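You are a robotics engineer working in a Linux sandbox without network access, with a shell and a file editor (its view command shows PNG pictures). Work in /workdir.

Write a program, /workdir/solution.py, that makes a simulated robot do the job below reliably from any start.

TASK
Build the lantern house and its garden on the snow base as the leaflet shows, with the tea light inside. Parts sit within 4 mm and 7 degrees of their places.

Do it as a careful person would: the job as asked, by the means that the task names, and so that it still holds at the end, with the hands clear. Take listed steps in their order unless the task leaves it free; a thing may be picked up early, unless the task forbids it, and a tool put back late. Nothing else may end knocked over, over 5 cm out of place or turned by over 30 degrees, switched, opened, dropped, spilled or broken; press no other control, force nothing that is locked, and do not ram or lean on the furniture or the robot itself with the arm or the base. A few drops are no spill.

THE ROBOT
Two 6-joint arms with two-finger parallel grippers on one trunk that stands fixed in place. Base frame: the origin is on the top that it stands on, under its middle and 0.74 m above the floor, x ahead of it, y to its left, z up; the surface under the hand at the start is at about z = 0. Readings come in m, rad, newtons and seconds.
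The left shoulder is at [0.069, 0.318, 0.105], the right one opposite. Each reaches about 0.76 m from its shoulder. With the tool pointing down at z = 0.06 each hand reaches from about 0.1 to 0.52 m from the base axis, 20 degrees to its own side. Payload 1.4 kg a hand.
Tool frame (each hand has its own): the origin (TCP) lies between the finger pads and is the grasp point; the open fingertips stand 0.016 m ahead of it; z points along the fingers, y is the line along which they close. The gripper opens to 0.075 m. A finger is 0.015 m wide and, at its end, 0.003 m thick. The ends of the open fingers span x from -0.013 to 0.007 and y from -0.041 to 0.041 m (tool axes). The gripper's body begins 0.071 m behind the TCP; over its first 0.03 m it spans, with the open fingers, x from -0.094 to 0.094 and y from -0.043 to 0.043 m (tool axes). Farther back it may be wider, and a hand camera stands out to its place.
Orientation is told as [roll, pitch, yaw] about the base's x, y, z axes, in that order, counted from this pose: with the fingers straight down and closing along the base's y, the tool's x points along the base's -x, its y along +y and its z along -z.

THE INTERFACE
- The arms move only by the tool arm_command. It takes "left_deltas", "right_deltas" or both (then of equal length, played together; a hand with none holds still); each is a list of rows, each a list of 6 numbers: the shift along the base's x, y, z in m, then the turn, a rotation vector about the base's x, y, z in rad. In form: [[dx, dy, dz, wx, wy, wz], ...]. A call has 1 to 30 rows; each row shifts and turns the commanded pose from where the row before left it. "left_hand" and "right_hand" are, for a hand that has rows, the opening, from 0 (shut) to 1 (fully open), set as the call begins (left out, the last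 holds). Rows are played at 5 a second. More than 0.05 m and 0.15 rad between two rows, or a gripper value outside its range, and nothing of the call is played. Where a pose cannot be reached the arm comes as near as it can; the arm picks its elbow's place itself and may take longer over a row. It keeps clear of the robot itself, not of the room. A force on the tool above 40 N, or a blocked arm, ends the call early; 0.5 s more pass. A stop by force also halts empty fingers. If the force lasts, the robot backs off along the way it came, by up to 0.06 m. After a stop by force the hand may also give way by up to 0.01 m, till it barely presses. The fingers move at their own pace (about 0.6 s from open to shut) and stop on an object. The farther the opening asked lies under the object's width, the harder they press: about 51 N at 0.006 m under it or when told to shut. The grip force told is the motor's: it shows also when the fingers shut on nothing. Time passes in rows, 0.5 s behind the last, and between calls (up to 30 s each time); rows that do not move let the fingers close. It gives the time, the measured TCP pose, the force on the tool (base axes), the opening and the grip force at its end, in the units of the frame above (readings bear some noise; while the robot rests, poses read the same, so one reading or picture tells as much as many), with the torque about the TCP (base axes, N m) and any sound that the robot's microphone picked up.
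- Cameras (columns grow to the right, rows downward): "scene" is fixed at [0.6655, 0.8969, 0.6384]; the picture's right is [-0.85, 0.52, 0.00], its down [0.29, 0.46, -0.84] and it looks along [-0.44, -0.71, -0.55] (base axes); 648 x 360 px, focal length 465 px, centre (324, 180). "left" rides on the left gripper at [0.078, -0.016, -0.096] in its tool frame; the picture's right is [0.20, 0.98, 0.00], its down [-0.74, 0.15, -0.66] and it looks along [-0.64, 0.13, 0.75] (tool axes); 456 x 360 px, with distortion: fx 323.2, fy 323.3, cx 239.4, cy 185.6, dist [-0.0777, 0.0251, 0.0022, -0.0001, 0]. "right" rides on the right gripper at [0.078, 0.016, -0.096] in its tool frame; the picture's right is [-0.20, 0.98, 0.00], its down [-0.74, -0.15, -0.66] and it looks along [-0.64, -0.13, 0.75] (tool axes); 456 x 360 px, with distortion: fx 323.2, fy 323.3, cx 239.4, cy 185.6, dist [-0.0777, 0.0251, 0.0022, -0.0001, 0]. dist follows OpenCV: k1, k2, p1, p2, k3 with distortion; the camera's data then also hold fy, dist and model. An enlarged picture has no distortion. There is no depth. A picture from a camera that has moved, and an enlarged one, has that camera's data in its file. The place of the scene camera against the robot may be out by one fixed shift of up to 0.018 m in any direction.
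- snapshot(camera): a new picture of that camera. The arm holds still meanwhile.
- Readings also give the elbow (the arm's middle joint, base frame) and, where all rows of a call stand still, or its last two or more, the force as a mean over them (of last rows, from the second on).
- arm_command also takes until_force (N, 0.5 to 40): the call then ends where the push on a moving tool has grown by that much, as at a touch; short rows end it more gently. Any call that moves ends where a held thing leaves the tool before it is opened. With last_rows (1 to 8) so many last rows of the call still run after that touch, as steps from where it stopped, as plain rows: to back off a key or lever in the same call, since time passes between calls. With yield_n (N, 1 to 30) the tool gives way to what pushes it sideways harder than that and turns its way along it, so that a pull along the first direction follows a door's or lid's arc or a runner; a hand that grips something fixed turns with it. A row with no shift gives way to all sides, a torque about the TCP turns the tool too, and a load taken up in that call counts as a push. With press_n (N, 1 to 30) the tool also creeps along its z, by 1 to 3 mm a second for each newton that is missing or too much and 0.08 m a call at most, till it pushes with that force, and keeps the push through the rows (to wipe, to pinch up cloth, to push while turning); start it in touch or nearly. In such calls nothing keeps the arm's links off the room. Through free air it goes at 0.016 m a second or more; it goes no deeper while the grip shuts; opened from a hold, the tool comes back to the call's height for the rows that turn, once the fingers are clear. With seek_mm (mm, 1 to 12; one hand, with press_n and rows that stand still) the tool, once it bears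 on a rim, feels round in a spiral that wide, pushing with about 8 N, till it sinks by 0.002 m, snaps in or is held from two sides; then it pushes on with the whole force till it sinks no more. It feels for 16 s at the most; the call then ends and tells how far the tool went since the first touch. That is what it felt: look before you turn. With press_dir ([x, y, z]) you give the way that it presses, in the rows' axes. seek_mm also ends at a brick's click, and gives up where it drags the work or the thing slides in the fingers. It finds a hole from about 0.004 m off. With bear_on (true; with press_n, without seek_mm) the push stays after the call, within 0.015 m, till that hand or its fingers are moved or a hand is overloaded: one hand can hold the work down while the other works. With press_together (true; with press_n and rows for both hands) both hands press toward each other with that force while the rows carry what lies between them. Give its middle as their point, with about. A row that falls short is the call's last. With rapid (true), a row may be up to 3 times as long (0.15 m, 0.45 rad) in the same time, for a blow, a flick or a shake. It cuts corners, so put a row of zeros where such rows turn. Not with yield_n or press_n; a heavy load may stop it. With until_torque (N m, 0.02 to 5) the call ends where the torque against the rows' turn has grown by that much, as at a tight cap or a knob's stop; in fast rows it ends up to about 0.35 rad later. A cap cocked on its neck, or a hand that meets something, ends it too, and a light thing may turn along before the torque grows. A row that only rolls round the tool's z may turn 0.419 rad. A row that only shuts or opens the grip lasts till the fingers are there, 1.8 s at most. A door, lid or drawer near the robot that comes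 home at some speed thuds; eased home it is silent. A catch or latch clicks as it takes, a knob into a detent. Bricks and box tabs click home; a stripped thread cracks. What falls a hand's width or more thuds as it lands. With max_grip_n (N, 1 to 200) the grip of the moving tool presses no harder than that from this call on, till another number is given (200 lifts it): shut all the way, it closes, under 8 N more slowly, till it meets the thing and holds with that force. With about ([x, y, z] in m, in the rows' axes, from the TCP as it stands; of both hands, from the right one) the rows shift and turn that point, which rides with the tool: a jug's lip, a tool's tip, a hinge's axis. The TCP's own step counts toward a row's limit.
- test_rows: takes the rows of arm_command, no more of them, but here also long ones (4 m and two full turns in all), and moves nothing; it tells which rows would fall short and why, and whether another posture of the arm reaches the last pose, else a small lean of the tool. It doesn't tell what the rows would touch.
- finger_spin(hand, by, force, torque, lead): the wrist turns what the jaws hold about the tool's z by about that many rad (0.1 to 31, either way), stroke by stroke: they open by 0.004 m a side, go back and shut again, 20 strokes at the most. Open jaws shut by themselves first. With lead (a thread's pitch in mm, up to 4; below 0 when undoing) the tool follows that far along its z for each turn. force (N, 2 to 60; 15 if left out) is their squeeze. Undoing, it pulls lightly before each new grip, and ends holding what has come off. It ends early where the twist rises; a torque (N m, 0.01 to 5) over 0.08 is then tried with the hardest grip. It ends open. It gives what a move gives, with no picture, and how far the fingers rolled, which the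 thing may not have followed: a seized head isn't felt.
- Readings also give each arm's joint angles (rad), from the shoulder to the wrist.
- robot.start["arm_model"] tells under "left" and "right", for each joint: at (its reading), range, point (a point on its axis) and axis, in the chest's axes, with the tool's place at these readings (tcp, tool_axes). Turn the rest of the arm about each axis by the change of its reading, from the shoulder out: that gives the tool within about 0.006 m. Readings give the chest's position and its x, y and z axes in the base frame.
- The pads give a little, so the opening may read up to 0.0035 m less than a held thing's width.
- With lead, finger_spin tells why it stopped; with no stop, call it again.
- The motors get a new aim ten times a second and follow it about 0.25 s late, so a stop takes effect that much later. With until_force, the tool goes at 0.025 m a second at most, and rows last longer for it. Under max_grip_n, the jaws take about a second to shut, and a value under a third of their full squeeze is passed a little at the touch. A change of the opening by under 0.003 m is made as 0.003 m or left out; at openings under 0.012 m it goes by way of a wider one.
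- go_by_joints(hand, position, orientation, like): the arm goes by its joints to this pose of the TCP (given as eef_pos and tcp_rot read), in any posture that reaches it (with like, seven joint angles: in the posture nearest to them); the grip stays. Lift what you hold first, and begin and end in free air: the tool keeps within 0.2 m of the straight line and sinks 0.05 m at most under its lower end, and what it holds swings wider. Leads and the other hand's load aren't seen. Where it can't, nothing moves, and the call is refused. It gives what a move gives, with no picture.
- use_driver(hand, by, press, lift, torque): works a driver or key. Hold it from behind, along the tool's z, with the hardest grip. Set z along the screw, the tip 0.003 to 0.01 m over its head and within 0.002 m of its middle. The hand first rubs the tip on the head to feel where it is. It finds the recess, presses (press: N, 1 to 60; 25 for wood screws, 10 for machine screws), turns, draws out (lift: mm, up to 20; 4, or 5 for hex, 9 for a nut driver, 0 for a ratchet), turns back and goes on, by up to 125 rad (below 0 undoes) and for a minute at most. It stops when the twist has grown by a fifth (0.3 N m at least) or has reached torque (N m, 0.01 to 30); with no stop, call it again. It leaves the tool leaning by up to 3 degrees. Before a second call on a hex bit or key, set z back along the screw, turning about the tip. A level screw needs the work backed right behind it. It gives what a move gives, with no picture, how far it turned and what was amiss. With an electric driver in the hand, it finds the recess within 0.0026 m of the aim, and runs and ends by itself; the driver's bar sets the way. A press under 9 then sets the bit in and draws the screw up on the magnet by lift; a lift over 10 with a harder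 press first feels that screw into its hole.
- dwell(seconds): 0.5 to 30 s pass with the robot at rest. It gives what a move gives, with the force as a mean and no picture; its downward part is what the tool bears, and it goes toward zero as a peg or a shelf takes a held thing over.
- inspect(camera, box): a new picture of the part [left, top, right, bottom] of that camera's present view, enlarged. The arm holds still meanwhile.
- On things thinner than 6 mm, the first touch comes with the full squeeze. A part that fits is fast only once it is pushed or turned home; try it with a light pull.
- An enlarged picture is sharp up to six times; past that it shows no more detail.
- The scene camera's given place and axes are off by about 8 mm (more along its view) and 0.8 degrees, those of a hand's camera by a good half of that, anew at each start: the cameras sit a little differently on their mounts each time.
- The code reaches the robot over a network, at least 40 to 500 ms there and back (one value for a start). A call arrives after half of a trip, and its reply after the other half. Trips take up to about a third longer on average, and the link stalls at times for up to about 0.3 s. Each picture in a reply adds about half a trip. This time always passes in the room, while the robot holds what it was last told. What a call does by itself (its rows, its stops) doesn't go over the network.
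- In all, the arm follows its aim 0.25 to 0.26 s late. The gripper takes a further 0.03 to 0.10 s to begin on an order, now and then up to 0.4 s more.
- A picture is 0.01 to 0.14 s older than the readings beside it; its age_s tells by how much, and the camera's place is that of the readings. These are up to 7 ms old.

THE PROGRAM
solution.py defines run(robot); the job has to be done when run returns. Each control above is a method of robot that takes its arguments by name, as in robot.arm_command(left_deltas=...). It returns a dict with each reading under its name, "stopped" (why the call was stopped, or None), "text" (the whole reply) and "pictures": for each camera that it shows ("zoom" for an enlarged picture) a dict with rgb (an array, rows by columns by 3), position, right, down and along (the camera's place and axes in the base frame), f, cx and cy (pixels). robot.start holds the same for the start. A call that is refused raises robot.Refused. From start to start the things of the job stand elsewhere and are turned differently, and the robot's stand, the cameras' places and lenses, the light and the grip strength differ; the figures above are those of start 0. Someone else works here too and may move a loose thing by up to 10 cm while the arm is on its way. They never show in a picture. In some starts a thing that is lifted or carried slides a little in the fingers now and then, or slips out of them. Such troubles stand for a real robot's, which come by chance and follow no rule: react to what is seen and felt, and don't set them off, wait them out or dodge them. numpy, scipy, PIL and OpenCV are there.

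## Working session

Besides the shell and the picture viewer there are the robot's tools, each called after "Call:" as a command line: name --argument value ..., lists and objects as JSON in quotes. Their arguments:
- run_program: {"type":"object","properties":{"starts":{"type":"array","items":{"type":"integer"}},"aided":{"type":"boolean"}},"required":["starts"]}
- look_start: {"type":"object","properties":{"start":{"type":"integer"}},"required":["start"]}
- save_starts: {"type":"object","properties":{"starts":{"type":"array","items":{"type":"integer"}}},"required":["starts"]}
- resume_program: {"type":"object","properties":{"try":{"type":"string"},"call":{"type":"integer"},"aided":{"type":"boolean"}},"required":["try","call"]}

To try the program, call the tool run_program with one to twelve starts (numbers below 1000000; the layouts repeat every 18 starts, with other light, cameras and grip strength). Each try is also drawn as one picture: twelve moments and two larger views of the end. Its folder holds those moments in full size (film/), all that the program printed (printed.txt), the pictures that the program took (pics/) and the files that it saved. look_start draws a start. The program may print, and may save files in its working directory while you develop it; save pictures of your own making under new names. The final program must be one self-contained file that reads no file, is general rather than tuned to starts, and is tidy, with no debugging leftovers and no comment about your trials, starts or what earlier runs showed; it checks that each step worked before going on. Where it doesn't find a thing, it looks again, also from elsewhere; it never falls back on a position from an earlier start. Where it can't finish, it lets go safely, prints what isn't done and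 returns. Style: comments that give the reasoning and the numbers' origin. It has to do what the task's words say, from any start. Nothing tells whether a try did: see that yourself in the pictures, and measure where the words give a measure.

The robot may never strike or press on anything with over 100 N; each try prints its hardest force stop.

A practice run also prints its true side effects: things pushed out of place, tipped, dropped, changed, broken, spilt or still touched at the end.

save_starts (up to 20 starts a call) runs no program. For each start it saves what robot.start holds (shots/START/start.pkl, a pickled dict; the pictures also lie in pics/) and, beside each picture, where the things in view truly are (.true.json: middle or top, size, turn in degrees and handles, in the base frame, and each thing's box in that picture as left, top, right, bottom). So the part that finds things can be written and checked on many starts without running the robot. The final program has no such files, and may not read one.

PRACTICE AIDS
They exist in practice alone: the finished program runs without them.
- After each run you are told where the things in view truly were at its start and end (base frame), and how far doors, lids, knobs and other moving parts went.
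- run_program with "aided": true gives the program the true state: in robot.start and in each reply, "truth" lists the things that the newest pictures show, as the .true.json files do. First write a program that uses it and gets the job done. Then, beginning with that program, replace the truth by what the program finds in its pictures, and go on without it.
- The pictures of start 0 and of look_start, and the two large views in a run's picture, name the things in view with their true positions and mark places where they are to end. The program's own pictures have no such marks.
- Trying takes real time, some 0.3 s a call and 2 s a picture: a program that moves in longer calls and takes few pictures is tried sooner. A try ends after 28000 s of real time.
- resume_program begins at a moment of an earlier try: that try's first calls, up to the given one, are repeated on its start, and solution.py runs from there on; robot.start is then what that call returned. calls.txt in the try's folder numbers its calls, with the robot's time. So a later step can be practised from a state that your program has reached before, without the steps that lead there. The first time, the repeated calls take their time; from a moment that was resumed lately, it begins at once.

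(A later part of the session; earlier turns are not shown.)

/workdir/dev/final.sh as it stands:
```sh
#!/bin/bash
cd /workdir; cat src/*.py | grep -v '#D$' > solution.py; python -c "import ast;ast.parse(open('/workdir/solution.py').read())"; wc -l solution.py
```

```bash
cd /workdir && dev/final.sh && sed -n 1,520p solution.py
```

```text
2512 solution.py
"""Builds the lantern house and its garden on the snow base.

The kit's shapes are known, its places are not. So the program
1. looks the table over with the hand cameras, and learns from views of the base how far each arm is off its readings;
2. finds each part by fitting its shape's outline into the pictures;
3. takes the parts in the leaflet's order, each with the hold that suits both the place where it stands and its seat;
4. brings each over its seat, while its own camera and the other arm's watch, and dabs it down lightly till it sinks in;
5. looks at each part once it is let go, and at all of them in the end, and does again what is out of place.
A part that has been moved or has slipped is sought anew; one that has fallen over changes hands to be stood up.

Poses are 4 x 4 matrices in the base frame, lengths are in m and angles in rad, unless something else is said.
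"""
import copy
import re

import cv2
import numpy as np
from scipy.linalg import block_diag
from scipy.optimize import least_squares
from scipy.sparse.csgraph import dijkstra
from scipy.spatial.distance import cdist
from scipy.spatial.transform import Rotation

MM = 0.001
DEG = np.pi / 180
EX, EY, EZ = np.eye(3)
LEVEL = np.array([1, 1, 0])
RANDOM = np.random.default_rng(0)


# ---------------------------------------------------------------- geometry

def rot(vector):
    return Rotation.from_rotvec(np.reshape(vector, (-1, 3))).as_matrix().reshape(np.shape(vector) + (3,))


def rotvec(matrix):
    return Rotation.from_matrix(matrix.reshape(-1, 3, 3)).as_rotvec().reshape(matrix.shape[:-1])


def pose(R=None, p=None):
    """4 x 4 pose(s) from rotation(s) and place(s)."""
    R = np.eye(3) if R is None else np.asarray(R, float)
    p = np.zeros(3) if p is None else np.asarray(p, float)
    T = np.zeros(np.broadcast_shapes(R.shape[:-2], p.shape[:-1]) + (4, 4))
    T[..., :3, :3], T[..., :3, 3], T[..., 3, 3] = R, p, 1
    return T


def turn(axis, angle):
    """Pose(s) turned about coordinate axis 0, 1 or 2."""
    c, s = np.cos(angle), np.sin(angle)
    T = np.zeros(np.shape(angle) + (4, 4))
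    i, j = (axis + 1) % 3, (axis + 2) % 3
    T[..., axis, axis] = T[..., 3, 3] = 1
    T[..., i, i], T[..., i, j], T[..., j, i], T[..., j, j] = c, -s, s, c
    return T


def shift(x=0.0, y=0.0, z=0.0):
    return pose(p=np.stack(np.broadcast_arrays(x, y, z), -1))


def standing(x, y, z=0.0, yaw=0.0):
    return shift(x, y, z) @ turn(2, yaw)


def inv(T):
    Rt = np.swapaxes(T[..., :3, :3], -1, -2)
    return pose(Rt, -(Rt @ T[..., :3, 3:])[..., 0])


def apply(T, points):
    """Points (n x 3) carried by one pose, or by each of a stack of poses."""
    return points @ np.swapaxes(T[..., :3, :3], -1, -2) + T[..., None, :3, 3]


def place_of(T):
    return T[..., :3, 3]


def yaw_of(T):
    return np.arctan2(T[..., 1, 0], T[..., 0, 0])


def tilt_of(T):
    return np.arccos(np.clip(T[..., 2, 2], -1, 1))


def dot(a, b):
    return np.einsum("...i,...i", a, b)


def norm(v):
    return np.sqrt(dot(v, v))


def unit(v):
    return v / np.maximum(norm(v), 1e-12)[..., None]


def wrap(angle):
    return (angle + np.pi) % (2 * np.pi) - np.pi


def step_between(A, B):
    """Shift and turn (base axes) that lead from pose A to pose B: a row of arm_command."""
    return np.concatenate([place_of(B) - place_of(A), rotvec(B[..., :3, :3] @ np.swapaxes(A[..., :3, :3], -1, -2))], -1)


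def alike(A, B, length, angle):
    return (norm(step_between(A, B).reshape(2, 3)) < [length, angle]).all()


def stepped(T, step):
    step = np.asarray(step, float)
    return pose(rot(step[..., 3:]) @ T[..., :3, :3], place_of(T) + step[..., :3])


def moved(T, step, frame):
    """The pose after a step along and about the axes of another frame."""
    return frame @ stepped(np.eye(4), step) @ inv(frame) @ T


def step_in(frame, A, B):
    """The step along and about the frame's axes that moves pose A to B."""
    return step_between(np.eye(4), inv(frame) @ B @ inv(A) @ frame)


def spread_in(frame, spread, own_frame):
    """A covariance of steps along and about the axes of its own frame, told in another."""
    T = inv(frame) @ own_frame
    R = T[:3, :3]
    change = np.block([[R, np.cross(place_of(T), R.T).T], [0 * R, R]])
    return change @ spread @ change.T


def spread_about(axis, along, across):
    """A covariance with one standard deviation along the axis and another across it."""
    return across ** 2 * np.eye(3) + (along ** 2 - across ** 2) * np.outer(unit(axis), unit(axis))


def line(A, B, length, angle):
    """Poses from just after A up to B, at most `length` and `angle` apart."""
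    step = step_between(A, B)
    n = int(max(1, np.ceil(max(norm(step[:3]) / length, norm(step[3:]) / angle) - 1e-6)))
    return stepped(A, np.arange(1, n + 1)[:, None] / n * step)


def combinations(*axes):
    """Every combination of the given values, one flat array for each axis."""
    return [a.ravel() for a in np.meshgrid(*axes, indexing="ij")]


# ---------------------------------------------------------------- the arms
# Link lengths and joint ranges are those of robot.start["arm_model"], brought to the upright posture.

HANDS = ("left", "right")
SIDE = {"left": 1, "right": -1}
UPPER_ARM, FOREARM, WRIST_DROP = 0.264, (0.245, 0.06), 0.074
SHOULDER_OFFSET = 0.02
WRIST_TO_TCP = np.array([-0.044, 0.0, -0.1663])
JOINT_LOW = np.array([-2.583, -1.536, 0.035, -1.536, 0.035, -2.059])
JOINT_HIGH = np.array([3.019, 2.059, 3.054, 1.536, 3.107, 2.059])
FINGERS_DOWN = pose(np.diag([-1.0, 1.0, -1.0]))
FULL_GAP = 0.075


def arm_foot(hand):
    return np.array([0.06, 0.3 * SIDE[hand], 0.105])


def link_frames(hand, q):
    """Frames of upper arm, forearm, wrist link and tool for joint angles q (... x 6)."""
    s = -SIDE[hand]                                      # the left arm counts three joints the other way
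    upper = pose(p=arm_foot(hand)) @ turn(2, s * q[..., 0]) @ shift(x=SHOULDER_OFFSET) @ turn(1, q[..., 1])
    fore = upper @ shift(z=UPPER_ARM) @ turn(1, q[..., 2] - np.pi / 2)
    wrist = fore @ shift(FOREARM[0], 0, FOREARM[1]) @ turn(1, q[..., 3] - np.pi / 2) @ shift(z=-WRIST_DROP)
    tool = (wrist @ turn(0, -s * (q[..., 4] - np.pi / 2)) @ turn(2, -s * q[..., 5])
            @ pose(p=WRIST_TO_TCP) @ FINGERS_DOWN)
    return upper, fore, wrist, tool


def forward(hand, q):
    return link_frames(hand, q)[-1]


def inverse(hand, T):
    """Joint angles for tool pose(s) T, and how far (rad) they stay from the ends of their ranges."""
    s = -SIDE[hand]
    R = (T @ FINGERS_DOWN)[..., :3, :3]
    w = place_of(T) - R @ WRIST_TO_TCP - arm_foot(hand)
    swing = np.arctan2(w[..., 1], w[..., 0])
    M = turn(2, -swing)[..., :3, :3] @ R
    pitch = np.arctan2(M[..., 0, 2], M[..., 2, 2])
    side = -np.arcsin(np.clip(M[..., 1, 2], -1, 1))
    roll = np.arctan2(M[..., 1, 0], M[..., 1, 1])
    x = np.hypot(w[..., 0], w[..., 1]) - SHOULDER_OFFSET + WRIST_DROP * np.sin(pitch)
    z = w[..., 2] + WRIST_DROP * np.cos(pitch)
    fore = np.hypot(*FOREARM)
    cos_bend = (x * x + z * z - UPPER_ARM ** 2 - fore ** 2) / (2 * UPPER_ARM * fore)
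    bend = np.arccos(np.clip(cos_bend, -1, 1))
    q2 = np.arctan2(x, z) - np.arctan2(fore * np.sin(bend), UPPER_ARM + fore * np.cos(bend))
    q3 = bend + np.arctan2(FOREARM[1], FOREARM[0])
    q = np.stack([s * swing, q2, q3, wrap(pitch - q2 - q3 + np.pi), np.pi / 2 - s * side, -s * roll], -1)
    return q, np.where(np.abs(cos_bend) < 1, joint_room(q), -1.0)


def hand_reach(q):
    """How far out from the shoulder the elbow lies, and from the elbow the wrist's last joint."""
    pitch = q[..., 1] + q[..., 2]
    fore = FOREARM[0] * np.sin(pitch) - FOREARM[1] * np.cos(pitch) + WRIST_DROP * np.sin(pitch + q[..., 3])
    return UPPER_ARM * np.sin(q[..., 1]), fore


def joint_room(q):
    """Distance (rad) from the joints' ends. Singular postures count as ends: a nearly straight elbow, a wrist bent
    far aside and a wrist over the foot."""
    room = np.minimum(q - JOINT_LOW, JOINT_HIGH - q).min(-1)
    return np.min([room, q[..., 2] - 0.5, 1.1 - np.abs(q[..., 4] - np.pi / 2), 10 * (sum(hand_reach(q)) - 0.02)], 0)


# ---------------------------------------------------------------- paints
# Brightness when lit, red against green and blue against green (logarithms, for a picture scaled to white), then how
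# far brightness and colour stray. Measured on the things in pictures from both hands, under different lights.

WHITE = (0.05, -0.01, 0.01, 0.2, 0.05)
RED = (-0.9, 0.87, 0.05, 0.3, 0.14)
DARK_GREEN = (-1.0, -0.45, -0.23, 0.3, 0.1)
LIGHT_GREEN = (-0.75, -0.34, -0.48, 0.3, 0.09)
ORANGE = (-0.7, 0.52, -0.42, 0.35, 0.11)
GOLD = (-0.5, 0.27, -0.9, 0.35, 0.2)
AMBER = (-0.45, 0.24, -0.55, 0.3, 0.12)
BLUE = (-0.75, -0.42, 0.52, 0.35, 0.2)
SLATE = (-1.05, -0.07, 0.09, 0.3, 0.05)
BLACK = (-1.25, -0.01, 0.02, 0.3, 0.07)
WOOD = (-0.7, 0.28, -0.31, 0.3, 0.07)
BEECH = (-0.55, 0.25, -0.28, 0.3, 0.05)
BIRCH = (-0.25, 0.13, -0.23, 0.25, 0.06)
OAK = (-0.5, 0.16, -0.22, 0.25, 0.05)


# ---------------------------------------------------------------- solids
# A solid gives distances (for clearance and for what hides what), points on its skin (for colours and for carried
# things) and edges (for fitting it into a picture). An edge is a row of five vectors and a colour: its place, its
# direction, the normals of its two faces, and the way out of the solid.

def along(corners, spacing, closed=True):
    """Points spread along a polygon, and the direction of its side at each."""
    points, directions = [], []
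    for a, b in zip(corners, np.roll(corners, -1, 0) if closed else corners[1:]):
        n = max(1, int(round(norm(b - a) / spacing)))
        points.append(a + ((np.arange(n) + 0.5) / n)[:, None] * (b - a))
        directions.append(np.tile(unit(b - a), (n, 1)))
    return np.vstack(points), np.vstack(directions)


def edge_rows(point, direction, face_a, face_b, out=None):
    out = face_a + face_b if out is None else out
    return np.stack(np.broadcast_arrays(point, direction, face_a, face_b, out), -2).reshape(-1, 5, 3)


def carried(T, rows):
    """Rows of one place and some directions, seen from the frame that T leads to."""
    rows = rows @ T[:3, :3].T
    rows[:, 0] += place_of(T)
    return rows


def swept(vectors, angles):
    """Vectors turned about z by each of the angles."""
    return apply(turn(2, angles), vectors)


class Solid:
    """An outline (mm, in x and z, anticlockwise) extruded along y or, with no thickness, turned about z."""
    CELL, BORDER = 0.4 * MM, 0.02

    def __init__(self, outline, thickness=None, paint=WHITE, at=None):
        flat = np.array(outline, float) * MM
        self.corners = np.insert(flat, 1, 0, 1)
        self.half = None if thickness is None else thickness * MM / 2
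        self.paint, self.at = paint, np.eye(4) if at is None else at
        self.size = np.ptp(flat, axis=0).max()
        if not self.half:
            flat = np.vstack([flat, flat[::-1] * [-1, 1]])
        self.low, self.high = flat.min(0) - self.BORDER, flat.max(0) + self.BORDER
        self.cell = max(self.CELL, self.size / 400)
        mask = np.zeros(np.ceil((self.high - self.low) / self.cell).astype(int)[::-1] + 1, np.uint8)
        cv2.fillPoly(mask, [np.round((flat - self.low) / self.cell * 16).astype(np.int32)], 1, shift=4)
        outside, inside = (cv2.distanceTransform(m, cv2.DIST_L2, cv2.DIST_MASK_PRECISE) for m in (1 - mask, mask))
        self.table = np.where(mask, 1 - inside, outside) * self.cell

    def distance(self, points):
        """Signed distance from the solid."""
        points = (points - place_of(self.at)) @ self.at[:3, :3]
        u = points[..., 0] if self.half else np.hypot(points[..., 0], points[..., 1])
        v = points[..., 2]
        uc, vc = np.clip(u, self.low[0], self.high[0]), np.clip(v, self.low[1], self.high[1])
        d = self.table[((vc - self.low[1]) / self.cell + 0.5).astype(int), ((uc - self.low[0]) / self.cell + 0.5).astype(int)]
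        d = d + 0.85 * np.hypot(u - uc, v - vc)
        if not self.half:
            return d
        e = np.abs(points[..., 1]) - self.half
        return np.minimum(np.maximum(d, e), 0) + np.hypot(np.maximum(d, 0), np.maximum(e, 0))

    def skin(self, spacing):
        """Rows of a point on the surface and the normal there, about evenly spread."""
        rim, direction = along(self.corners, spacing, closed=bool(self.half))
        rows = np.stack([rim, np.cross(EY, direction)], 1)
        if self.half:
            x, z = combinations(*(np.arange(a + spacing / 2, b, spacing) for a, b in zip(rim.min(0)[::2], rim.max(0)[::2])))
            grid = np.stack([x, 0 * x, z], -1)
            grid = grid[self.distance(apply(self.at, grid)) < 0]
            layers = along(np.outer([-1, 1], self.half * EY), spacing, closed=False)[0]
            rows = [rows + [y, 0 * y] for y in layers]
            rows += [np.stack([grid + s * self.half * EY, 0 * grid + s * EY], 1) for s in (-1, 1)]
        else:
            rows = [swept(row, np.linspace(0, 2 * np.pi, int(2 * np.pi * row[0, 0] / spacing) + 1, endpoint=False) + k)
                    for k, row in enumerate(rows)]
        return carried(self.at, np.vstack(rows))

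    def edges(self, coarseness=1):
        spacing = max(2 * MM, self.size / 45) * coarseness
        point, direction = along(self.corners, spacing, closed=bool(self.half))
        normal = np.cross(EY, direction)
        ahead = unit(np.roll(self.corners, -1, 0) - self.corners)
        behind = np.roll(ahead, 1, 0)
        convex = np.cross(ahead, behind)[:, 1] > 1e-6
        if not self.half:
            convex &= self.corners[:, 0] > 0
        corner, before, after = self.corners[convex], np.cross(EY, behind[convex]), np.cross(EY, ahead[convex])
        if self.half:
            rows = [edge_rows(point + s * self.half * EY, direction, s * EY, normal) for s in (-1, 1)]
            rows += [edge_rows(corner + y, EY, before, after)
                     for y in along(np.outer([-1, 1], self.half * EY), spacing, closed=False)[0]]
        else:
            half_facet = np.pi / max(12, int(min(48, 2 * np.pi * self.corners[:, 0].max() / (1.5 * MM)) / coarseness))
            a = np.arange(half_facet, 2 * np.pi, 2 * half_facet)
            rows = [edge_rows(swept(point, a), swept(direction, a), swept(normal, a - half_facet), swept(normal, a + half_facet)),
                    edge_rows(swept(corner, a), swept(EY[None], a), swept(before, a), swept(after, a))]
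        return carried(self.at, np.vstack(rows))


class Mark:
    """A line (mm) drawn on a flat face; seen from the side of `facing`, the paint lies to its left."""

    def __init__(self, corners, facing, paint, closed=True):
        self.corners, self.facing, self.paint, self.closed = np.array(corners, float) * MM, facing, paint, closed
        self.at = np.eye(4)

    def edges(self):
        point, direction = along(self.corners, 2.5 * MM, self.closed)
        return carried(self.at, edge_rows(point, direction, self.facing, np.zeros(3), np.cross(direction, self.facing)))


class Body:
    """The shape of a thing: solids, and marks on them, in one frame. Its sketch is a coarse set of its main edges."""

    def __init__(self, *pieces):
        self.pieces = pieces
        self.solids = [p for p in pieces if isinstance(p, Solid)]
        self.skin, self.skin_paint = painted(self.solids, [s.skin(max(4 * MM, s.size / 18)) for s in self.solids])
        self.dots, self.top = self.skin[::len(self.skin) // 40 + 1, 0], self.skin[self.skin[:, 1, 2] > 0.5, 0]
        self.edges, self.edge_paint = painted(pieces, [p.edges() for p in pieces])
        plain = [s for s in self.solids if s.size > 5 * MM]
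        self.sketch, self.sketch_paint = painted(plain, [s.edges(coarseness=4) for s in plain])
        self.lumps, self.paints = [s.edges(coarseness=4)[:, 0] for s in plain], {s.paint for s in plain}
        self.middle = (self.edges[:, 0].min(0) + self.edges[:, 0].max(0)) / 2
        self.radius = norm(self.edges[:, 0] - self.middle).max()

    def distance(self, points):
        return np.min([np.ones(points.shape[:-1])] + [s.distance(points) for s in self.solids], 0)

    def pieces_at(self, T):
        pieces = [copy.copy(p) for p in self.pieces]
        for piece in pieces:
            piece.at = T @ piece.at
        return pieces


def painted(pieces, rows):
    """The rows of all the pieces in one array, and the paint of each row."""
    paints = np.repeat([p.paint for p in pieces], [len(r) for r in rows], 0)
    return np.vstack(rows or [np.zeros((0, 2, 3))]), paints.astype(np.float32)


class Balls:
    """A cluster of balls that can stand in for a body as an obstacle."""

    def __init__(self, centres, radii):
        self.centres, self.radii, self.middle = centres, radii, centres.mean(0)
        self.radius = (norm(centres - self.middle) + radii).max()

    def distance(self, points):
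        batches = np.array_split(points.reshape(-1, 3), points.size // 10000 + 1)
        return np.concatenate([(cdist(batch, self.centres) - self.radii).min(1) for batch in batches]).reshape(points.shape[:-1])


def rectangle(x0, x1, z0, z1):
    return [(x0, z0), (x1, z0), (x1, z1), (x0, z1)]


def arc(radius, x, z, first, last, count):
    return [(x + radius * np.cos(a), z + radius * np.sin(a)) for a in np.linspace(first, last, count) * DEG]


def mirrored(right_half):
    return right_half + [(-x, z) for x, z in right_half[::-1] if x > 0]


def block(length, width, height, paint=WHITE):
    return Solid(rectangle(-length / 2, length / 2, 0, height), width, paint)


def turned(profile, paint=WHITE, at=None):
    return Solid([(0, profile[0][1])] + profile + [(0, profile[-1][1])], None, paint, at)


def rod(radius, z0, z1, paint=WHITE, at=None):
    return turned([(radius, z0), (radius, z1)], paint, at)


def clearances(centres, radii, obstacles, enough=0.04):
    """Least gap between each set of balls (k x n x 3) and each obstacle (body, pose, extra margin), up to `enough`."""
    gaps = np.full((len(centres), len(obstacles)), float(enough))
    flat = centres.reshape(-1, 3)
    all_radii = np.tile(radii, len(centres))
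    squares = (flat ** 2).sum(-1)
    for k, (body, T, margin) in enumerate(obstacles):
        middle = apply(T, body.middle[None])[0]
        near = np.nonzero(squares - 2 * flat @ middle + middle @ middle < (body.radius + margin + enough + all_radii) ** 2)[0]
        if len(near):
            np.minimum.at(gaps[:, k], near // len(radii), body.distance(apply(inv(T), flat[near])) - all_radii[near] - margin)
    return gaps


def clearance(*args):
    return clearances(*args).min(1)


def hidden(eye, points, obstacles):
    """Which of the points one of the obstacles hides from the eye, or each from its own."""
    length = norm(eye - points)
    ray = (eye - points) / length[:, None]
    result = np.zeros(len(points), bool)
    for body, T, _ in obstacles:
        to_middle = apply(T, body.middle[None])[0] - points
        nearest = (to_middle * ray).sum(1)
        half_chord = np.sqrt(np.maximum(body.radius ** 2 - (to_middle ** 2).sum(1) + nearest ** 2, 0))
        first, last = np.maximum(nearest - half_chord, 0), np.minimum(nearest + half_chord, length)
        k = np.nonzero((last > first) & ~result)[0]
        steps = first[k, None] + (last - first)[k, None] * np.linspace(0, 1, 40) ** 1.4
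        samples = points[k, None] + steps[..., None] * ray[k, None]
        result[k] = (body.distance(apply(inv(T), samples)) <= 0).any(1)
    return result


# ---------------------------------------------------------------- the kit
# Sizes are in mm, measured by fitting each shape to close pictures of the part; the places are the leaflet's.
# A part's origin is the middle of its foot. The base's x runs to the right and its y away from the garden path.

BASE_TOP, TAB, PEG_DEPTH = 20, 9.5, 10
WELL, WELL_RADIUS, WELL_DEPTH = (-5, 15), 19.7, 7
SLOTS = {"left wall": (-47.5, 15, 90), "right wall": (37.5, 15, 90), "red gable": (-5, -27, 0),
         "white gable": (-5, 57, 0), "fence": (-78, -66, 0)}
HOLES = {"star": (-98, -18), "small tree": (95, 50), "tall tree": (-98, 45), "snowman": (92, -40)}
RACK_SLOTS = {"white gable": 105, "red gable": 50, "right wall": -5, "left wall": -60, "fence": -115}
BLOCK_TOP = 16
STAR_HOLE = (35, 0)


def spot(x, y, z, yaw=0):
    return standing(x * MM, y * MM, z * MM, yaw * DEG)


def cut(x, y, length, width, top, paint):
    """The rim of a rectangular opening in a top face."""
    return Mark([(u, v, top) for u, v in rectangle(x - length / 2, x + length / 2, y - width / 2, y + width / 2)[::-1]], EZ, paint)


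def bore(x, y, radius, top, paint):
    return Mark([(u, v, top) for u, v in arc(radius, x, y, 360, 20, 18)], EZ, paint)


def ball(radius, z):
    return turned(arc(radius, 0, z, -80, 80, 17))


def peg(top):
    return turned([(3, 0), (4, 1), (4, top)], WOOD)


def plate(right_half, paint, *windows):
    """A plate on its tab. Heights count from the shoulder; the windows are printed on both faces."""
    pieces = [Solid(mirrored([(x, z + TAB) for x, z in right_half]), 5, paint),
              Solid(mirrored([(23.7, 0), (24.9, 1.2), (24.9, TAB + 1)]), 4.6, BIRCH)]
    for x0, x1, z0, z1 in windows:
        for s in (1, -1):
            pieces.append(Mark([(s * x, -s * 2.5, z + TAB) for x, z in rectangle(x0, x1, z0, z1)[::-1]], -s * EY, paint))
    return pieces


def base_body():
    slots = [cut(x, y, *((5.4, 50.4) if yaw else (50.4, 5.4)), BASE_TOP, WHITE) for x, y, yaw in SLOTS.values()]
    holes = [bore(x, y, 4.25, BASE_TOP, WHITE) for x, y in HOLES.values()]
    path = cut(-5, -57.5, 28, 51, BASE_TOP, WHITE)
    slab = Solid(rectangle(-130, 130, 2.5, BASE_TOP), 170)  # it stands on low feet
    return Body(slab, bore(*WELL, WELL_RADIUS, BASE_TOP, WHITE), path, *slots, *holes)


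def fence_body():
    pickets = [p for x in (30, 15, 0) for p in ((x + 4, 8), (x + 4, 30.5), (x, 35), (x - 4, 30.5), (x - 4, 8))]
    return Body(*plate([(36, 0), (36, 8)] + pickets[:-2], WOOD), Solid(rectangle(-36, 36, 18.5 + TAB, 24.3 + TAB), 4, WOOD))


def roof_body():
    """The ridge runs along x."""
    slopes = Solid([(0, 57.6), (57.5, 0), (60, 2.6), (0, 62.6), (-60, 2.6), (-57.5, 0)], 110, SLATE, spot(0, 0, 0, 90))
    return Body(slopes, Solid(rectangle(-55, 55, 59, 79), 18), bore(0, 0, 4.3, 79, WHITE))
```

```bash
cd /workdir && sed -n 520,1000p solution.py
```

```text
    return Body(slopes, Solid(rectangle(-55, 55, 59, 79), 18), bore(0, 0, 4.3, 79, WHITE))


def star_body():
    points = [arc((18, 7.9)[k % 2], 0, 95, 90 + 36 * k, 0, 1)[0] for k in range(10)]
    return Body(peg(89), Solid(points, 9, GOLD))


def snowman_body():
    """He looks along -y."""
    nose = turned([(2.2, 12), (0.3, 22)], ORANGE, spot(0, 0, 54.1) @ turn(0, np.pi / 2))
    return Body(peg(11), ball(18, 27.8), ball(13, 54.1), rod(11.4, 42.6, 45.7, BLUE),
                turned([(3, 66), (3, 74.5), (1.5, 76)], WOOD), nose)


# Points of the snowman's nose, eyes and buttons, and their paints.
FACE = np.array([(0, -y, 54.1) for y in range(14, 20)]
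                + [(4.7, -12, 58.5), (-4.7, -12, 58.5), (0, -16.7, 20), (0, -18.6, 27), (0, -17.6, 33.8)]) * MM
FACE_PAINTS = np.array([ORANGE] * 6 + [BLACK] * 5)


def leaflet_body():
    """The board leans back from y = -96 at its foot to y = 96 at its top."""
    return Body(Solid([(-96.5, 2), (-93, 0), (96.5, 263), (93, 265)], 420, WHITE, turn(2, np.pi / 2)))


class Seat:
    """A place for a part on a host (None for the table). A tab or peg sinks into it by `depth`; with none, the part is
    only laid there. It comes down off the place by `aside` (the host's axes), clear of its neighbours."""

    def __init__(self, host, on_host, depth=0, aside=(0, 0, 0)):
        self.host, self.on_host, self.depth, self.own_aside = host, on_host, depth * MM, np.array(aside) * MM

    @property
    def pose(self):
        return self.on_host if self.host is None else self.host.pose @ self.on_host

    @property
    def aside(self):
        return self.pose[:3, :3] @ self.own_aside


class Thing:
    """Something on the table. Its pose is kept against its `host`: the thing or the arm that bears it, if any."""

    def __init__(self, name, body, turns=1, rests=(0,), grips=(), guises=None):
        self.name, self.body, self.grips = name, body, grips
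        self.squeeze = 15 if name == "tea light" else 40  # newtons; its shell is thin plastic, and all else is wood
        self.printed, self.flat = name in ("leaflet", *SLOTS), name in ("star", *SLOTS)
        self.turns, self.guises = (turn(2, np.arange(n) * 2 * np.pi / n) for n in (turns, guises or turns))
        self.has_face = len(self.turns) < len(self.guises)
        self.rests = np.array([shift(z=-apply(T, body.edges[:, 0])[:, 2].min(initial=0)) @ T for T in turn(0, np.array(rests) * DEG)])
        self.host, self.on_host, self.lost = None, None, False
        self.home, self.spares, self.target = None, [], None   # its seat in the leaflet, others that fit it, the next one

    @property
    def pose(self):
        return self.on_host if self.host is None else self.host.pose @ self.on_host

    @pose.setter
    def pose(self, T):
        self.on_host = T if self.host is None else inv(self.host.pose) @ T

    @property
    def root(self):
        return self.host.root if isinstance(self.host, Thing) else self

    @property
    def placed(self):
        """Whether it has a pose at all, be it only the one where it was last seen."""
        return self.root.on_host is not None

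    @property
    def found(self):
        return self.placed and not self.root.lost

    @property
    def at_home(self):
        return self.host is self.home.host and norm(self.miss(self.home)[:3]) < 0.01

    def put(self, host, T):
        self.host, self.lost = host, False
        self.pose = T

    def level(self):
        """Lay a board flat on the table again, after looks that have placed it against one arm's posture."""
        self.pose = standing(*place_of(self.pose)[:2], 0, yaw_of(self.pose))

    def sunk_by(self, T):
        """How far under the table it would reach with this pose. A picture tells a distance only to some millimetres."""
        return -apply(T, self.body.dots)[:, 2].min(initial=0)

    def lose(self):
        self.put(None, self.pose)
        self.lost = True

    def miss(self, seat, T=None):
        """The step from the thing's place on the seat to where its middle is, or is with pose T, for the best of its like turns."""
        middle = shift(z=self.body.middle[2])
        steps = step_between(np.eye(4), inv(seat.pose @ self.turns @ middle) @ (self.pose if T is None else T) @ middle)
        return steps[norm(steps[:, 3:]).argmin()] * [1, 1, 1, 1, 1, len(self.turns) < ROUND]

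    def within(self, seat, length, tilt, T=None):
        miss = self.miss(seat, T)
        return norm(miss[:3]) < length and norm(miss[3:5]) < tilt


ROUND = 24                                               # a round part is tried at so many turns about its axis


def grip(z, width, price=0.0, x=0, tips=8, turn_by=0):
    """The fingers close on a point (x, z) of the part, along its y unless turned, and reach `tips` beyond it."""
    return spot(x, 0, z, turn_by), width * MM, tips * MM, price


def kit():
    """The things by name, the parts in the leaflet's order.

    turns: in how many turns about its axis a part is the same. guises: in how many its outline alone is.
    rests: the tilts (degrees) at which it can rest.
    """
    gable = [(45, 0), (45, 65), (0, 110)]
    wall = Body(*plate([(39, 0), (39, 62.5)], RED, (4.9, 31.4, 20.5, 48.8), (-31.4, -4.9, 20.5, 48.8)))
    tea_light = Body(turned([(18, 0), (19, 1), (19, 18.3), (18, 20)]), turned([(2.8, 20), (4.5, 26), (3.2, 32), (0.5, 38)], AMBER))
    small_tree = [(16.5, 20), (16.5, 23), (9.9, 38.3), (13.1, 38.3), (5.9, 55.4), (8.5, 55.4), (1.1, 75)]
    tall_tree = [(22, 20), (22, 25), (13.3, 50), (17.5, 50), (7.85, 78), (11.3, 78), (1, 110)]
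    tab_grips = [grip(1.5, 49.8, 4 - tips, tips=tips, turn_by=90) for tips in (2.5, 0)]   # for a plate that lies flat
    corner_grip = grip(12, 5, 3, 27)                           # for one that has fallen and leans on something
    wall_grips = [grip(52, 5), grip(52, 5, 2, 27), corner_grip, *tab_grips]
    gable_grips = [grip(95, 5), grip(78, 5, 0.2), grip(62, 5, 0.5, 25), corner_grip, *tab_grips]
    things = [
        Thing("base", base_body(), guises=2),
        Thing("leaflet", leaflet_body()),
        Thing("rack", Body(block(110, 270, BLOCK_TOP, BEECH), *(cut(0, y, 50.4, 5.4, BLOCK_TOP, BEECH) for y in RACK_SLOTS.values()))),
        Thing("garden block", Body(block(115, 210, BLOCK_TOP, BEECH))),
        Thing("tea light", tea_light, ROUND, (0, 90), [grip(16, 38, tips=5)]),
        Thing("left wall", wall, 2, (0, 90), wall_grips),
        Thing("right wall", wall, 2, (0, 90), wall_grips),
        Thing("red gable", Body(*plate(gable, RED, (-15.2, 15.2, 0.5, 47.5), (-13.2, 13.2, 55.7, 84))), 2, (0, 90), gable_grips),
        Thing("white gable", Body(*plate(gable, WHITE, (-15.2, 15.2, 33.7, 66))), 2, (0, 90), gable_grips),
        Thing("roof", roof_body(), 2, (0,), [grip(72, 18), grip(72, 18, 2, 32)]),
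        Thing("chimney", Body(peg(11.5), rod(8.5, 11.5, 39, ORANGE), rod(10.4, 39, 42.5)), ROUND, (0, 86, 180),
              [grip(40.5, 20.8), grip(40.5, 20.8, 2, tips=3), grip(17, 17, 3, tips=3), grip(5, 8, 3, tips=3)]),
        # A tree is held by its widest rim. Higher up, the fingertips may wedge on the cone below and press it down.
        # One that lies in a tight corner can be fetched out by its peg.
        Thing("tall tree", Body(peg(20), turned(tall_tree, DARK_GREEN)), ROUND, (0, 100),
              [grip(23, 44, tips=5), grip(50, 35, 5, tips=4), grip(9, 8, 2, tips=6)]),
        Thing("small tree", Body(peg(20), turned(small_tree, LIGHT_GREEN)), ROUND, (0, 102),
              [grip(22, 33, tips=5), grip(38.5, 26.2, 6, tips=3), grip(9, 8, 2, tips=6)]),
        Thing("star", star_body(), 2, (0, 90),
              [grip(95, 9), grip(60, 8, 1), *(grip(z, 8, 1.5, tips=4, turn_by=90) for z in (20, 45))]),
        Thing("snowman", snowman_body(), 1, (0, 102), [grip(27.8, 36, tips=7), grip(54.1, 26, 2.5, tips=5)], guises=ROUND),
        Thing("fence", fence_body(), 2, (0, 90), [grip(32, 5), grip(32, 5, 0.5, 15), grip(32, 5, 1, 28), *tab_grips]),
        Thing("hat", Body(turned([(13.5, 0), (13.5, 3), (9.5, 3), (9.5, 18)], BLACK)), ROUND, (0, 105, 180),
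              [grip(14, 19, tips=7), grip(14, 19, 3, tips=3), grip(1.5, 27, 5, tips=4)]),
    ]
    things = {thing.name: thing for thing in things}
    base, holes = things["base"], []
    for name, (x, y, yaw) in SLOTS.items():
        thing, outward = things[name], {"red gable": -8, "white gable": 8}.get(name, 0)
        thing.home = Seat(base, spot(x, y, BASE_TOP - TAB, yaw), TAB, (0, outward, 0))
        thing.host, thing.on_host = things["rack"], spot(0, RACK_SLOTS[name], BLOCK_TOP - TAB)
        thing.spares = [Seat(thing.host, spot(0, y, BLOCK_TOP - TAB), TAB) for y in RACK_SLOTS.values()]
    for name, (x, y) in HOLES.items():
        things[name].home = Seat(base, spot(x, y, BASE_TOP - PEG_DEPTH), PEG_DEPTH)
        holes.append(things[name].home)
    for name in (*HOLES, "chimney"):
        things[name].spares = [Seat(base, hole.on_host, PEG_DEPTH) for hole in holes]
    # The gripper is just as wide as the way past the star, so the fence goes in leaning away by half its slot's play.
    things["fence"].home.on_host = things["fence"].home.on_host @ turn(0, 2.5 * DEG)
    things["tea light"].home = Seat(base, spot(*WELL, BASE_TOP - WELL_DEPTH), WELL_DEPTH)
    things["roof"].home = Seat(base, spot(*WELL, 73, 90), 7)   # blocks under its slopes sink between the gables
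    things["chimney"].home = Seat(things["roof"], spot(0, 0, 67.5), 11.5)
    things["hat"].home = Seat(things["snowman"], spot(0, 0, 67), 9)
    things["star"].host, things["star"].on_host = things["garden block"], spot(*STAR_HOLE, BLOCK_TOP - PEG_DEPTH)
    return things


# ---------------------------------------------------------------- the gripper and the links
# A finger (mm, tool frame), measured in side views of the gripper. One edge runs straight along x = 6; the columns
# give z, the x of the slanted edge and the thickness.

FINGER = np.array([(16, -5.3, 2.6), (0, -19.5, 5.4), (-9.6, -29, 7.2), (-30, -49, 14.8), (-40, -60, 20),
                   (-58, -93, 28), (-70, -93, 30)]) * MM
FINGER_EDGE = 6 * MM
FINGERTIP = np.array([-1.5, 0, 16]) * MM                 # the middle of the pads, drawn out to the tips' level


def finger_balls():
    """Balls (x, y, z, radius) that fill the finger at +y when it is shut."""
    balls = []
    for z in np.array([14.5, 9, 2, -6, -15, -25, -36, -48, -60]) * MM:
        radius = np.interp(-z, -FINGER[:, 0], FINGER[:, 2]) / 2
        far = np.interp(radius / 2 - z, -FINGER[:, 0], FINGER[:, 1])
        count = int(np.ceil((FINGER_EDGE - far - 2 * radius) / max(0.006, 1.3 * radius))) + 1
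        balls += [(x, radius, z, radius) for x in np.linspace(far + radius, FINGER_EDGE - radius, count)]
    return np.array(balls)


FINGER_BALLS = finger_balls()
# The fingers' carriages reach across the gap between them, from 62 mm behind the TCP on.
PALM_BALLS = np.array([(x, y, -0.074, 0.012) for x in np.linspace(-0.083, -0.007, 6) for y in np.linspace(-0.033, 0.033, 5)]
                      + [(0.004, y, -0.067, 0.007) for y in np.linspace(-0.024, 0.024, 9)]
                      + [(-0.044, 0, z, 0.032) for z in (-0.112, -0.14, -0.17)] + [(-0.083, 0, -0.1, 0.018)])
LINK_BALLS = (np.array([(0, 0, z, 0.045) for z in np.linspace(0.05, UPPER_ARM, 5)]),
              np.array([(x, 0, 0.06, 0.045) for x in np.linspace(0.03, FOREARM[0], 6)]),
              np.array([(0, 0, 0.035, 0.04), (0.045, 0, 0, 0.04), (0.045, 0, 0.035, 0.035)]))
LINK_COUNT = sum(map(len, LINK_BALLS))


def tool_balls(hand, gap):
    """Balls that fill the gripper with its fingers `gap` apart, and the camera on its stalk."""
    finger = FINGER_BALLS + [0, gap / 2, 0, 0]
    stalk = np.linspace([-0.01, 0, -0.12, 0.008], [0.065, -0.014 * SIDE[hand], -0.11, 0.008], 7)
    camera = [(0.084, -0.018 * SIDE[hand], -0.108, 0.019)]
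    return np.vstack([finger, finger * [1, -1, 1, 1], PALM_BALLS, stalk, camera])


def finger_lines(gap):
    """The edges of both fingers that the hand's own camera sees against the table."""
    z, far, thickness = FINGER[:4].T
    outer = np.stack([0 * z + FINGER_EDGE, gap / 2 + thickness, z], 1)[::-1]
    inner = np.stack([far, 0 * z + gap / 2, z], 1)
    tip = [(FINGER_EDGE, gap / 2, z[0])]
    marks = []
    for s in (1, -1):
        marks.append(Mark((np.vstack([outer, tip]) * [1, s, 1] / MM)[::s], EX, BLACK, closed=False))
        marks.append(Mark((np.vstack([tip, inner]) * [1, s, 1] / MM)[::s], -s * EY, BLACK, closed=False))
    return Body(*marks)


def gripper_lumps(gap):
    """Corners of convex lumps that together cover what the camera sees of its own gripper."""
    rings = [[(x, gap / 2 + y, z) for x in (FINGER_EDGE, far) for y in (0, thickness)] for z, far, thickness in FINGER]
    lumps = [np.array(a + b) * [1, s, 1] for a, b in zip(rings, rings[1:]) for s in (1, -1)]
    return lumps + [np.stack(combinations([-0.094, 0.006], [-0.046, 0.046], [-0.062, -0.08]), 1)]


# ---------------------------------------------------------------- pictures

FAINT_EDGE = 0.03                                        # change of colour a pixel, against the colour, of a faint edge
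SHADE = np.float32([1, -0.04, 0.07])
EDGE_BIAS = 0.4 * MM                                     # chamfers and shade move an outline by this much
EDGE_NOISE = 1.0                                         # pixels; generous, as neighbouring edge points err alike


def likeness(tones, paint, upward=0.0):
    """How well (0 to 1) each tone agrees with a paint, or with its own row of paints.

    The less a face points upward, the darker it may be; shade is warm, as it is lit by the oak top.
    """
    paint = np.asarray(paint, np.float32)
    miss = tones - paint[..., :3]
    shade = np.clip(-miss[..., 0], 0, 1 - 0.7 * np.float32(upward))
    miss = (miss + shade[..., None] * SHADE) / paint[..., [3, 4, 4]]
    return np.exp(-dot(miss, miss) / 4)


def sample(image, pixels, outside=None):
    """The image's values at pixels (... x 2) that need not be whole."""
    flat = np.reshape(pixels, (-1, 2))
    grid = np.zeros((len(flat) // 512 + 1, 512, 2), np.float32)
    grid.reshape(-1, 2)[:len(flat)] = flat
    values = cv2.remap(image, grid, None, cv2.INTER_LINEAR, borderValue=outside or 0,
                       borderMode=cv2.BORDER_REPLICATE if outside is None else cv2.BORDER_CONSTANT)
    return values.reshape((-1,) + image.shape[2:])[:len(flat)].reshape(np.shape(pixels)[:-1] + image.shape[2:])


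class Lens:
    def __init__(self, data):
        self.focal = np.array([data["f"], data.get("fy") or data["f"]])
        self.centre = np.array([data["cx"], data["cy"]])
        self.distortion = np.zeros(5) if data.get("dist") is None else np.array(data["dist"])
        self.size = np.array(np.shape(data["rgb"])[1::-1])

    def bend(self, xy):
        k1, k2, p1, p2, _ = self.distortion
        x, y = xy[..., 0], xy[..., 1]
        r2 = x * x + y * y
        grow = 1 + k1 * r2 + k2 * r2 * r2
        return np.stack([x * grow + 2 * p1 * x * y + p2 * (r2 + 2 * x * x), y * grow + p1 * (r2 + 2 * y * y) + 2 * p2 * x * y], -1)

    def pixels(self, seen):
        """Pixels of points given in the camera's frame."""
        return self.bend(np.clip(seen[..., :2] / np.maximum(seen[..., 2:], MM), -3, 3)) * self.focal + self.centre

    def rays(self, pixels):
        xy = bent = (pixels - self.centre) / self.focal
        for _ in range(3):
            xy = xy + bent - self.bend(xy)
        return np.insert(xy, 2, 1, -1)

    def cover(self, lumps, grow):
        """A mask of the convex lumps with these corners (camera frame), grown by some pixels."""
        mask = np.zeros(self.size[::-1], np.uint8)
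        for corners in lumps:
            corners = corners[corners[:, 2] > 0.01]
            if len(corners):
                cv2.fillConvexPoly(mask, cv2.convexHull(np.round(self.pixels(corners)).astype(np.int32)), 1)
        return cv2.dilate(mask, np.ones((2 * grow + 1,) * 2, np.uint8)).astype(np.float32)


class Picture:
    """`pose` is the camera's; `blind` marks the pixels of the own gripper and `known` those that need no explaining."""

    def __init__(self, data, pose):
        self.lens, self.pose = Lens(data), pose
        self.rgb = np.asarray(data["rgb"], np.float32)
        self.blind = np.zeros(self.rgb.shape[:2], np.float32)
        self.scale_to(self.white())
        self.table = likeness(self.tones, OAK, 1)
        self.known = self.table.copy()

    def scale_to(self, white):
        logs = np.log(self.rgb / white + 0.06).astype(np.float32)
        self.tones = np.dstack([logs.mean(-1), logs[..., 0] - logs[..., 1], logs[..., 2] - logs[..., 1]])

    def balance(self, points):
        """Glare on the oak misleads; where these points of a white top are in view, the lighter ones tell white better."""
        pixels = self.pixels(points)
        pixels = pixels[self.shows(pixels)]
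        tones = sample(self.tones, pixels)
        pixels = pixels[(norm(tones[:, 1:]) < 0.2) & (tones[:, 0] > -0.9)]
        if len(pixels) > 10:
            self.scale_to(np.percentile(sample(self.rgb, pixels), 80, 0))

    def white(self):
        """Exposure and colour cast change from picture to picture; the oak top, or else the lightest spot, tells them."""
        colours = self.rgb[::3, ::3].reshape(-1, 3) + 1
        red, blue = np.log(colours[:, 0] / colours[:, 1]), np.log(colours[:, 2] / colours[:, 1])
        oak = (np.abs(red - blue - 0.55) < 0.2) & (np.abs(red - 0.17) < 0.12) & (colours[:, 1] > 40)
        return np.median(colours[oak], 0) / [0.63, 0.52, 0.39] if oak.mean() > 0.03 else np.percentile(colours, 97, 0)

    def pixels(self, points):
        return self.lens.pixels((points - place_of(self.pose)) @ self.pose[:3, :3])

    def on_level(self, pixels, height):
        """Where the rays through these pixels reach the given height."""
        ray = self.lens.rays(pixels) @ self.pose[:3, :3].T
        return place_of(self.pose) + ray * ((height - self.pose[2, 3]) / np.minimum(ray[..., 2], -0.05))[..., None]

    def shows(self, pixels):
        return sample(self.blind, pixels, outside=1) < 0.01

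    def explain(self, lumps, paints=None):
        """Mark the pixels that these convex lumps cover as known, so that a search is not drawn to them.

        With paints, pixels of other colours stay unexplained: they belong to something in front."""
        at = np.nonzero(self.lens.cover([apply(inv(self.pose), lump) for lump in lumps], 2))
        like = 1 if paints is None else 2 * np.max([likeness(self.tones[at], paint) for paint in paints], 0)
        self.known[at] = np.maximum(self.known[at], np.minimum(like, 1))

    def news(self, pixels, paints):
        """How much these pixels speak for something of these paints that is not yet known."""
        return likeness(sample(self.tones, pixels), paints) * (1 - sample(self.known, pixels, outside=1))


# ---------------------------------------------------------------- fitting a body's edges into pictures

def outward(rows, eye):
    """The direction across each edge, square to the line of sight, that leads out of the body."""
    point, direction, _, _, out = rows.transpose(1, 0, 2)
    across = unit(np.cross(direction, point - eye))
    return across * np.where(dot(across, out) < 0, -1, 1)[:, None]


class Outline:
    """The edges of a body that a picture should show, and where along each one's normal the picture has an edge."""

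    def __init__(self, picture, body, T, obstacles, reach, marks=True):
        eye = place_of(inv(T) @ picture.pose)
        point, _, face_a, face_b, _ = body.edges.transpose(1, 0, 2)
        front_a, front_b = (dot(eye - point, face) > 0 for face in (face_a, face_b))
        crease = front_a & front_b & (dot(face_a, face_b) < 0.5)
        k = np.nonzero(((front_a != front_b) | crease) & (face_b.any(1) | marks))[0]
        k = k[picture.shows(picture.pixels(apply(T, point[k])))]
        lifted = apply(T, point[k] + 0.7 * MM * unit(face_a[k] + face_b[k]))
        k = k[~hidden(place_of(picture.pose), lifted, [(body, T, 0), *obstacles])]
        rows = carried(T, body.edges[k])
        out = outward(rows, place_of(picture.pose))
        a_within = np.where(crease[k], dot(rows[:, 2] - rows[:, 3], out) < 0, front_a[k])
        self.picture, self.points, self.paints, self.creases = picture, point[k], body.edge_paint[k], crease[k]
        self.upward = np.where(a_within[:, None], rows[:, 2:4, 2], rows[:, 3:1:-1, 2])
        self.pixels, self.normals = picture.pixels(rows[:, 0]), unit((out @ picture.pose[:3, :3])[:, :2])
        self.targets, self.plain = self.find(reach)

    def find(self, reach):
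        """The likeliest edge within `reach` pixels of each point, and how plain it is (0 to 1)."""
        steps = np.arange(-2 * reach - 6, 2 * reach + 7) / 2
        pixels = self.pixels[:, None] + steps[:, None] * self.normals[:, None]
        sideways = self.normals[:, None, ::-1] * [1, -1]
        colours = sum(sample(self.picture.rgb, pixels + s * sideways) for s in (-1, 0, 1)) / 3
        smooth = colours[:, :-2] + 2 * colours[:, 1:-1] + colours[:, 2:]
        slope = norm(smooth[:, 2:] - smooth[:, :-2])[:, 3:-3] / 4
        middle, before, after = slope[:, 1:-1], slope[:, :-2], slope[:, 2:]
        contrast = middle / (norm(colours[:, :-12] + colours[:, 12:]) / 2 + 30)
        tones, seen = sample(self.picture.tones, pixels), self.picture.shows(pixels)
        inner, outer = (likeness(tones, self.paints[:, None], self.upward[:, n, None]) for n in (0, 1))
        inner, outer = np.maximum(inner[:, :-12], inner[:, 2:-10]), outer[:, 12:]
        plain = contrast ** 2 / (contrast ** 2 + FAINT_EDGE ** 2) * (0.1 + 0.9 * inner)
        plain *= (middle >= before) & (middle > after) & seen[:, 2:-10] & seen[:, 10:-2]
        beyond = np.where(self.creases[:, None], 0.2 + outer, 1 - 0.6 * outer)
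        best = (plain * beyond * contrast ** 0.3 * np.exp(-(steps[6:-6] / reach) ** 2)).argmax(1)
        at = np.arange(len(best)), best
        peak = np.clip((after - before)[at] / np.maximum(2 * middle - before - after, 1e-6)[at] / 4, -0.25, 0.25)
        return self.pixels + (steps[6:-6][best] + peak)[:, None] * self.normals, plain[at]

    def linearise(self, T, frame):
        """How each edge's miss (pixels) changes with a small step of the pose T in `frame`, and the miss itself."""
        points = apply(T, self.points)
        seen = apply(inv(self.picture.pose), points)
        pull = np.c_[self.normals, -dot(self.normals, seen[:, :2]) / seen[:, 2]] * self.picture.lens.focal[0] / seen[:, 2:]
        pull = pull @ (inv(self.picture.pose) @ frame)[:3, :3]
        return np.c_[pull, np.cross(apply(inv(frame), points), pull)], dot(self.targets - self.picture.pixels(points), self.normals)


class Fit:
    """A pose fitted to edges: of the `expected` edge points, a number (`count`) or share (`support`) were met."""

    def __init__(self, body, T, pictures, doubt, frame=None, reaches=(6, 4, 3, 2, 2), obstacles=(), start=None, zoom=1):
        """T is the pose expected, to within `doubt`: three shifts and three turns about the axes of `frame`.

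        Edges are sought within ever fewer pixels, `zoom` times as many at first. Marks lie too close together for that."""
        prior = np.diag(np.asarray(doubt, float) ** -2)
        self.frame = frame = pose(p=apply(T, body.middle[None])[0]) if frame is None else frame
        self.pose = T if start is None else start
        for reach, factor in zip(reaches, np.geomspace(zoom, 1, len(reaches))):
            marks, reach = reach <= 6 or not body.solids, round(reach * factor)
            self.outlines = [Outline(picture, body, self.pose, obstacles, reach, marks) for picture in pictures]
            plain = np.concatenate([o.plain for o in self.outlines])
            for scale in reach * np.array([0.6, 0.35, 0.25, 0.25]):
                A, miss = (np.concatenate(x) for x in zip(*(o.linearise(self.pose, frame) for o in self.outlines)))
                weight = plain / (1 + (miss / scale) ** 2) ** 2 / EDGE_NOISE ** 2
                self.information = (A.T * weight) @ A
                step = np.linalg.solve(self.information + prior, (A.T * weight) @ miss - prior @ step_in(frame, T, self.pose))
                self.pose = moved(self.pose, step, frame)
        slack = np.maximum(1, EDGE_BIAS * norm(A[:, :3]))
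        met = ((plain > 0.3) & (np.abs(miss) < slack))[~np.concatenate([o.creases for o in self.outlines])]
        self.expected, self.count, self.support = len(met), met.sum(), met.sum() / (len(met) + 5)
        self.spread = np.linalg.inv(self.information + prior)

    def merit(self):
        return self.count * self.support


# ---------------------------------------------------------------- searching pictures for a body

def agreement(pictures, body, poses, depth):
    """For each pose, how far the pictures show the body's paints up to `depth` inside its outline and not outside."""
    total, weight = np.zeros(len(poses)), np.zeros(len(poses))
    point, _, face_a, face_b, _ = body.sketch.transpose(1, 0, 2)
    depths = depth * (0.618 * np.arange(len(point)) % 1)
    for picture in pictures:
        seen = inv(picture.pose) @ poses
        middle = apply(seen, body.middle[None])[:, 0]
        bound = picture.lens.size / 2 + picture.lens.focal * body.radius / np.maximum(middle[:, 2:], 0.05) / 2
        near = np.nonzero((np.abs(picture.lens.pixels(middle) - picture.lens.size / 2) < bound).all(1))[0]
        eye = place_of(inv(seen[near]))
        front_a, front_b = (eye @ face.T > dot(point, face) for face in (face_a, face_b))
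        k, j = np.nonzero(front_a != front_b)
        out = outward(body.sketch[j], eye[k]) * (depths[j] + 1.5 * norm(point[j] - eye[k]) / picture.lens.focal[0])[:, None]
        R, p = seen[near, :3, :3][k], seen[near, :3, 3][k]
        inner, outer = (picture.lens.pixels(np.einsum("nij,nj->ni", R, point[j] + s * out) + p) for s in (-1, 1))
        share = picture.shows(inner) / np.bincount(k)[k]
        value = picture.news(inner, body.sketch_paint[j]) * (1 - 0.95 * picture.news(outer, body.sketch_paint[j]))
        total[near] += np.bincount(k, share * value, len(near))
        weight[near] += np.bincount(k, share, len(near))
    return total / (weight + 0.5)


def guesses(pictures, body, rests, count):
    """Resting poses that lay a random point of the body's skin on a random pixel of that paint."""
    poses = []
    paints, which = np.unique(body.skin_paint, axis=0, return_inverse=True)
    for n, paint in enumerate(paints):
        pixels = [np.stack(combinations(*(np.arange(1, size, 2) for size in p.lens.size)), 1) for p in pictures]
        odds = [p.news(at, paint) ** 3 * p.shows(at) for p, at in zip(pictures, pixels)]
        for picture, at, chance in zip(pictures, pixels, odds):
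            share = int(count / len(paints) * np.sqrt(chance.sum()) / (sum(np.sqrt(x.sum()) for x in odds) + 1))
            if share:
                T = turn(2, RANDOM.uniform(0, 2 * np.pi, share)) @ RANDOM.choice(rests, share)
```

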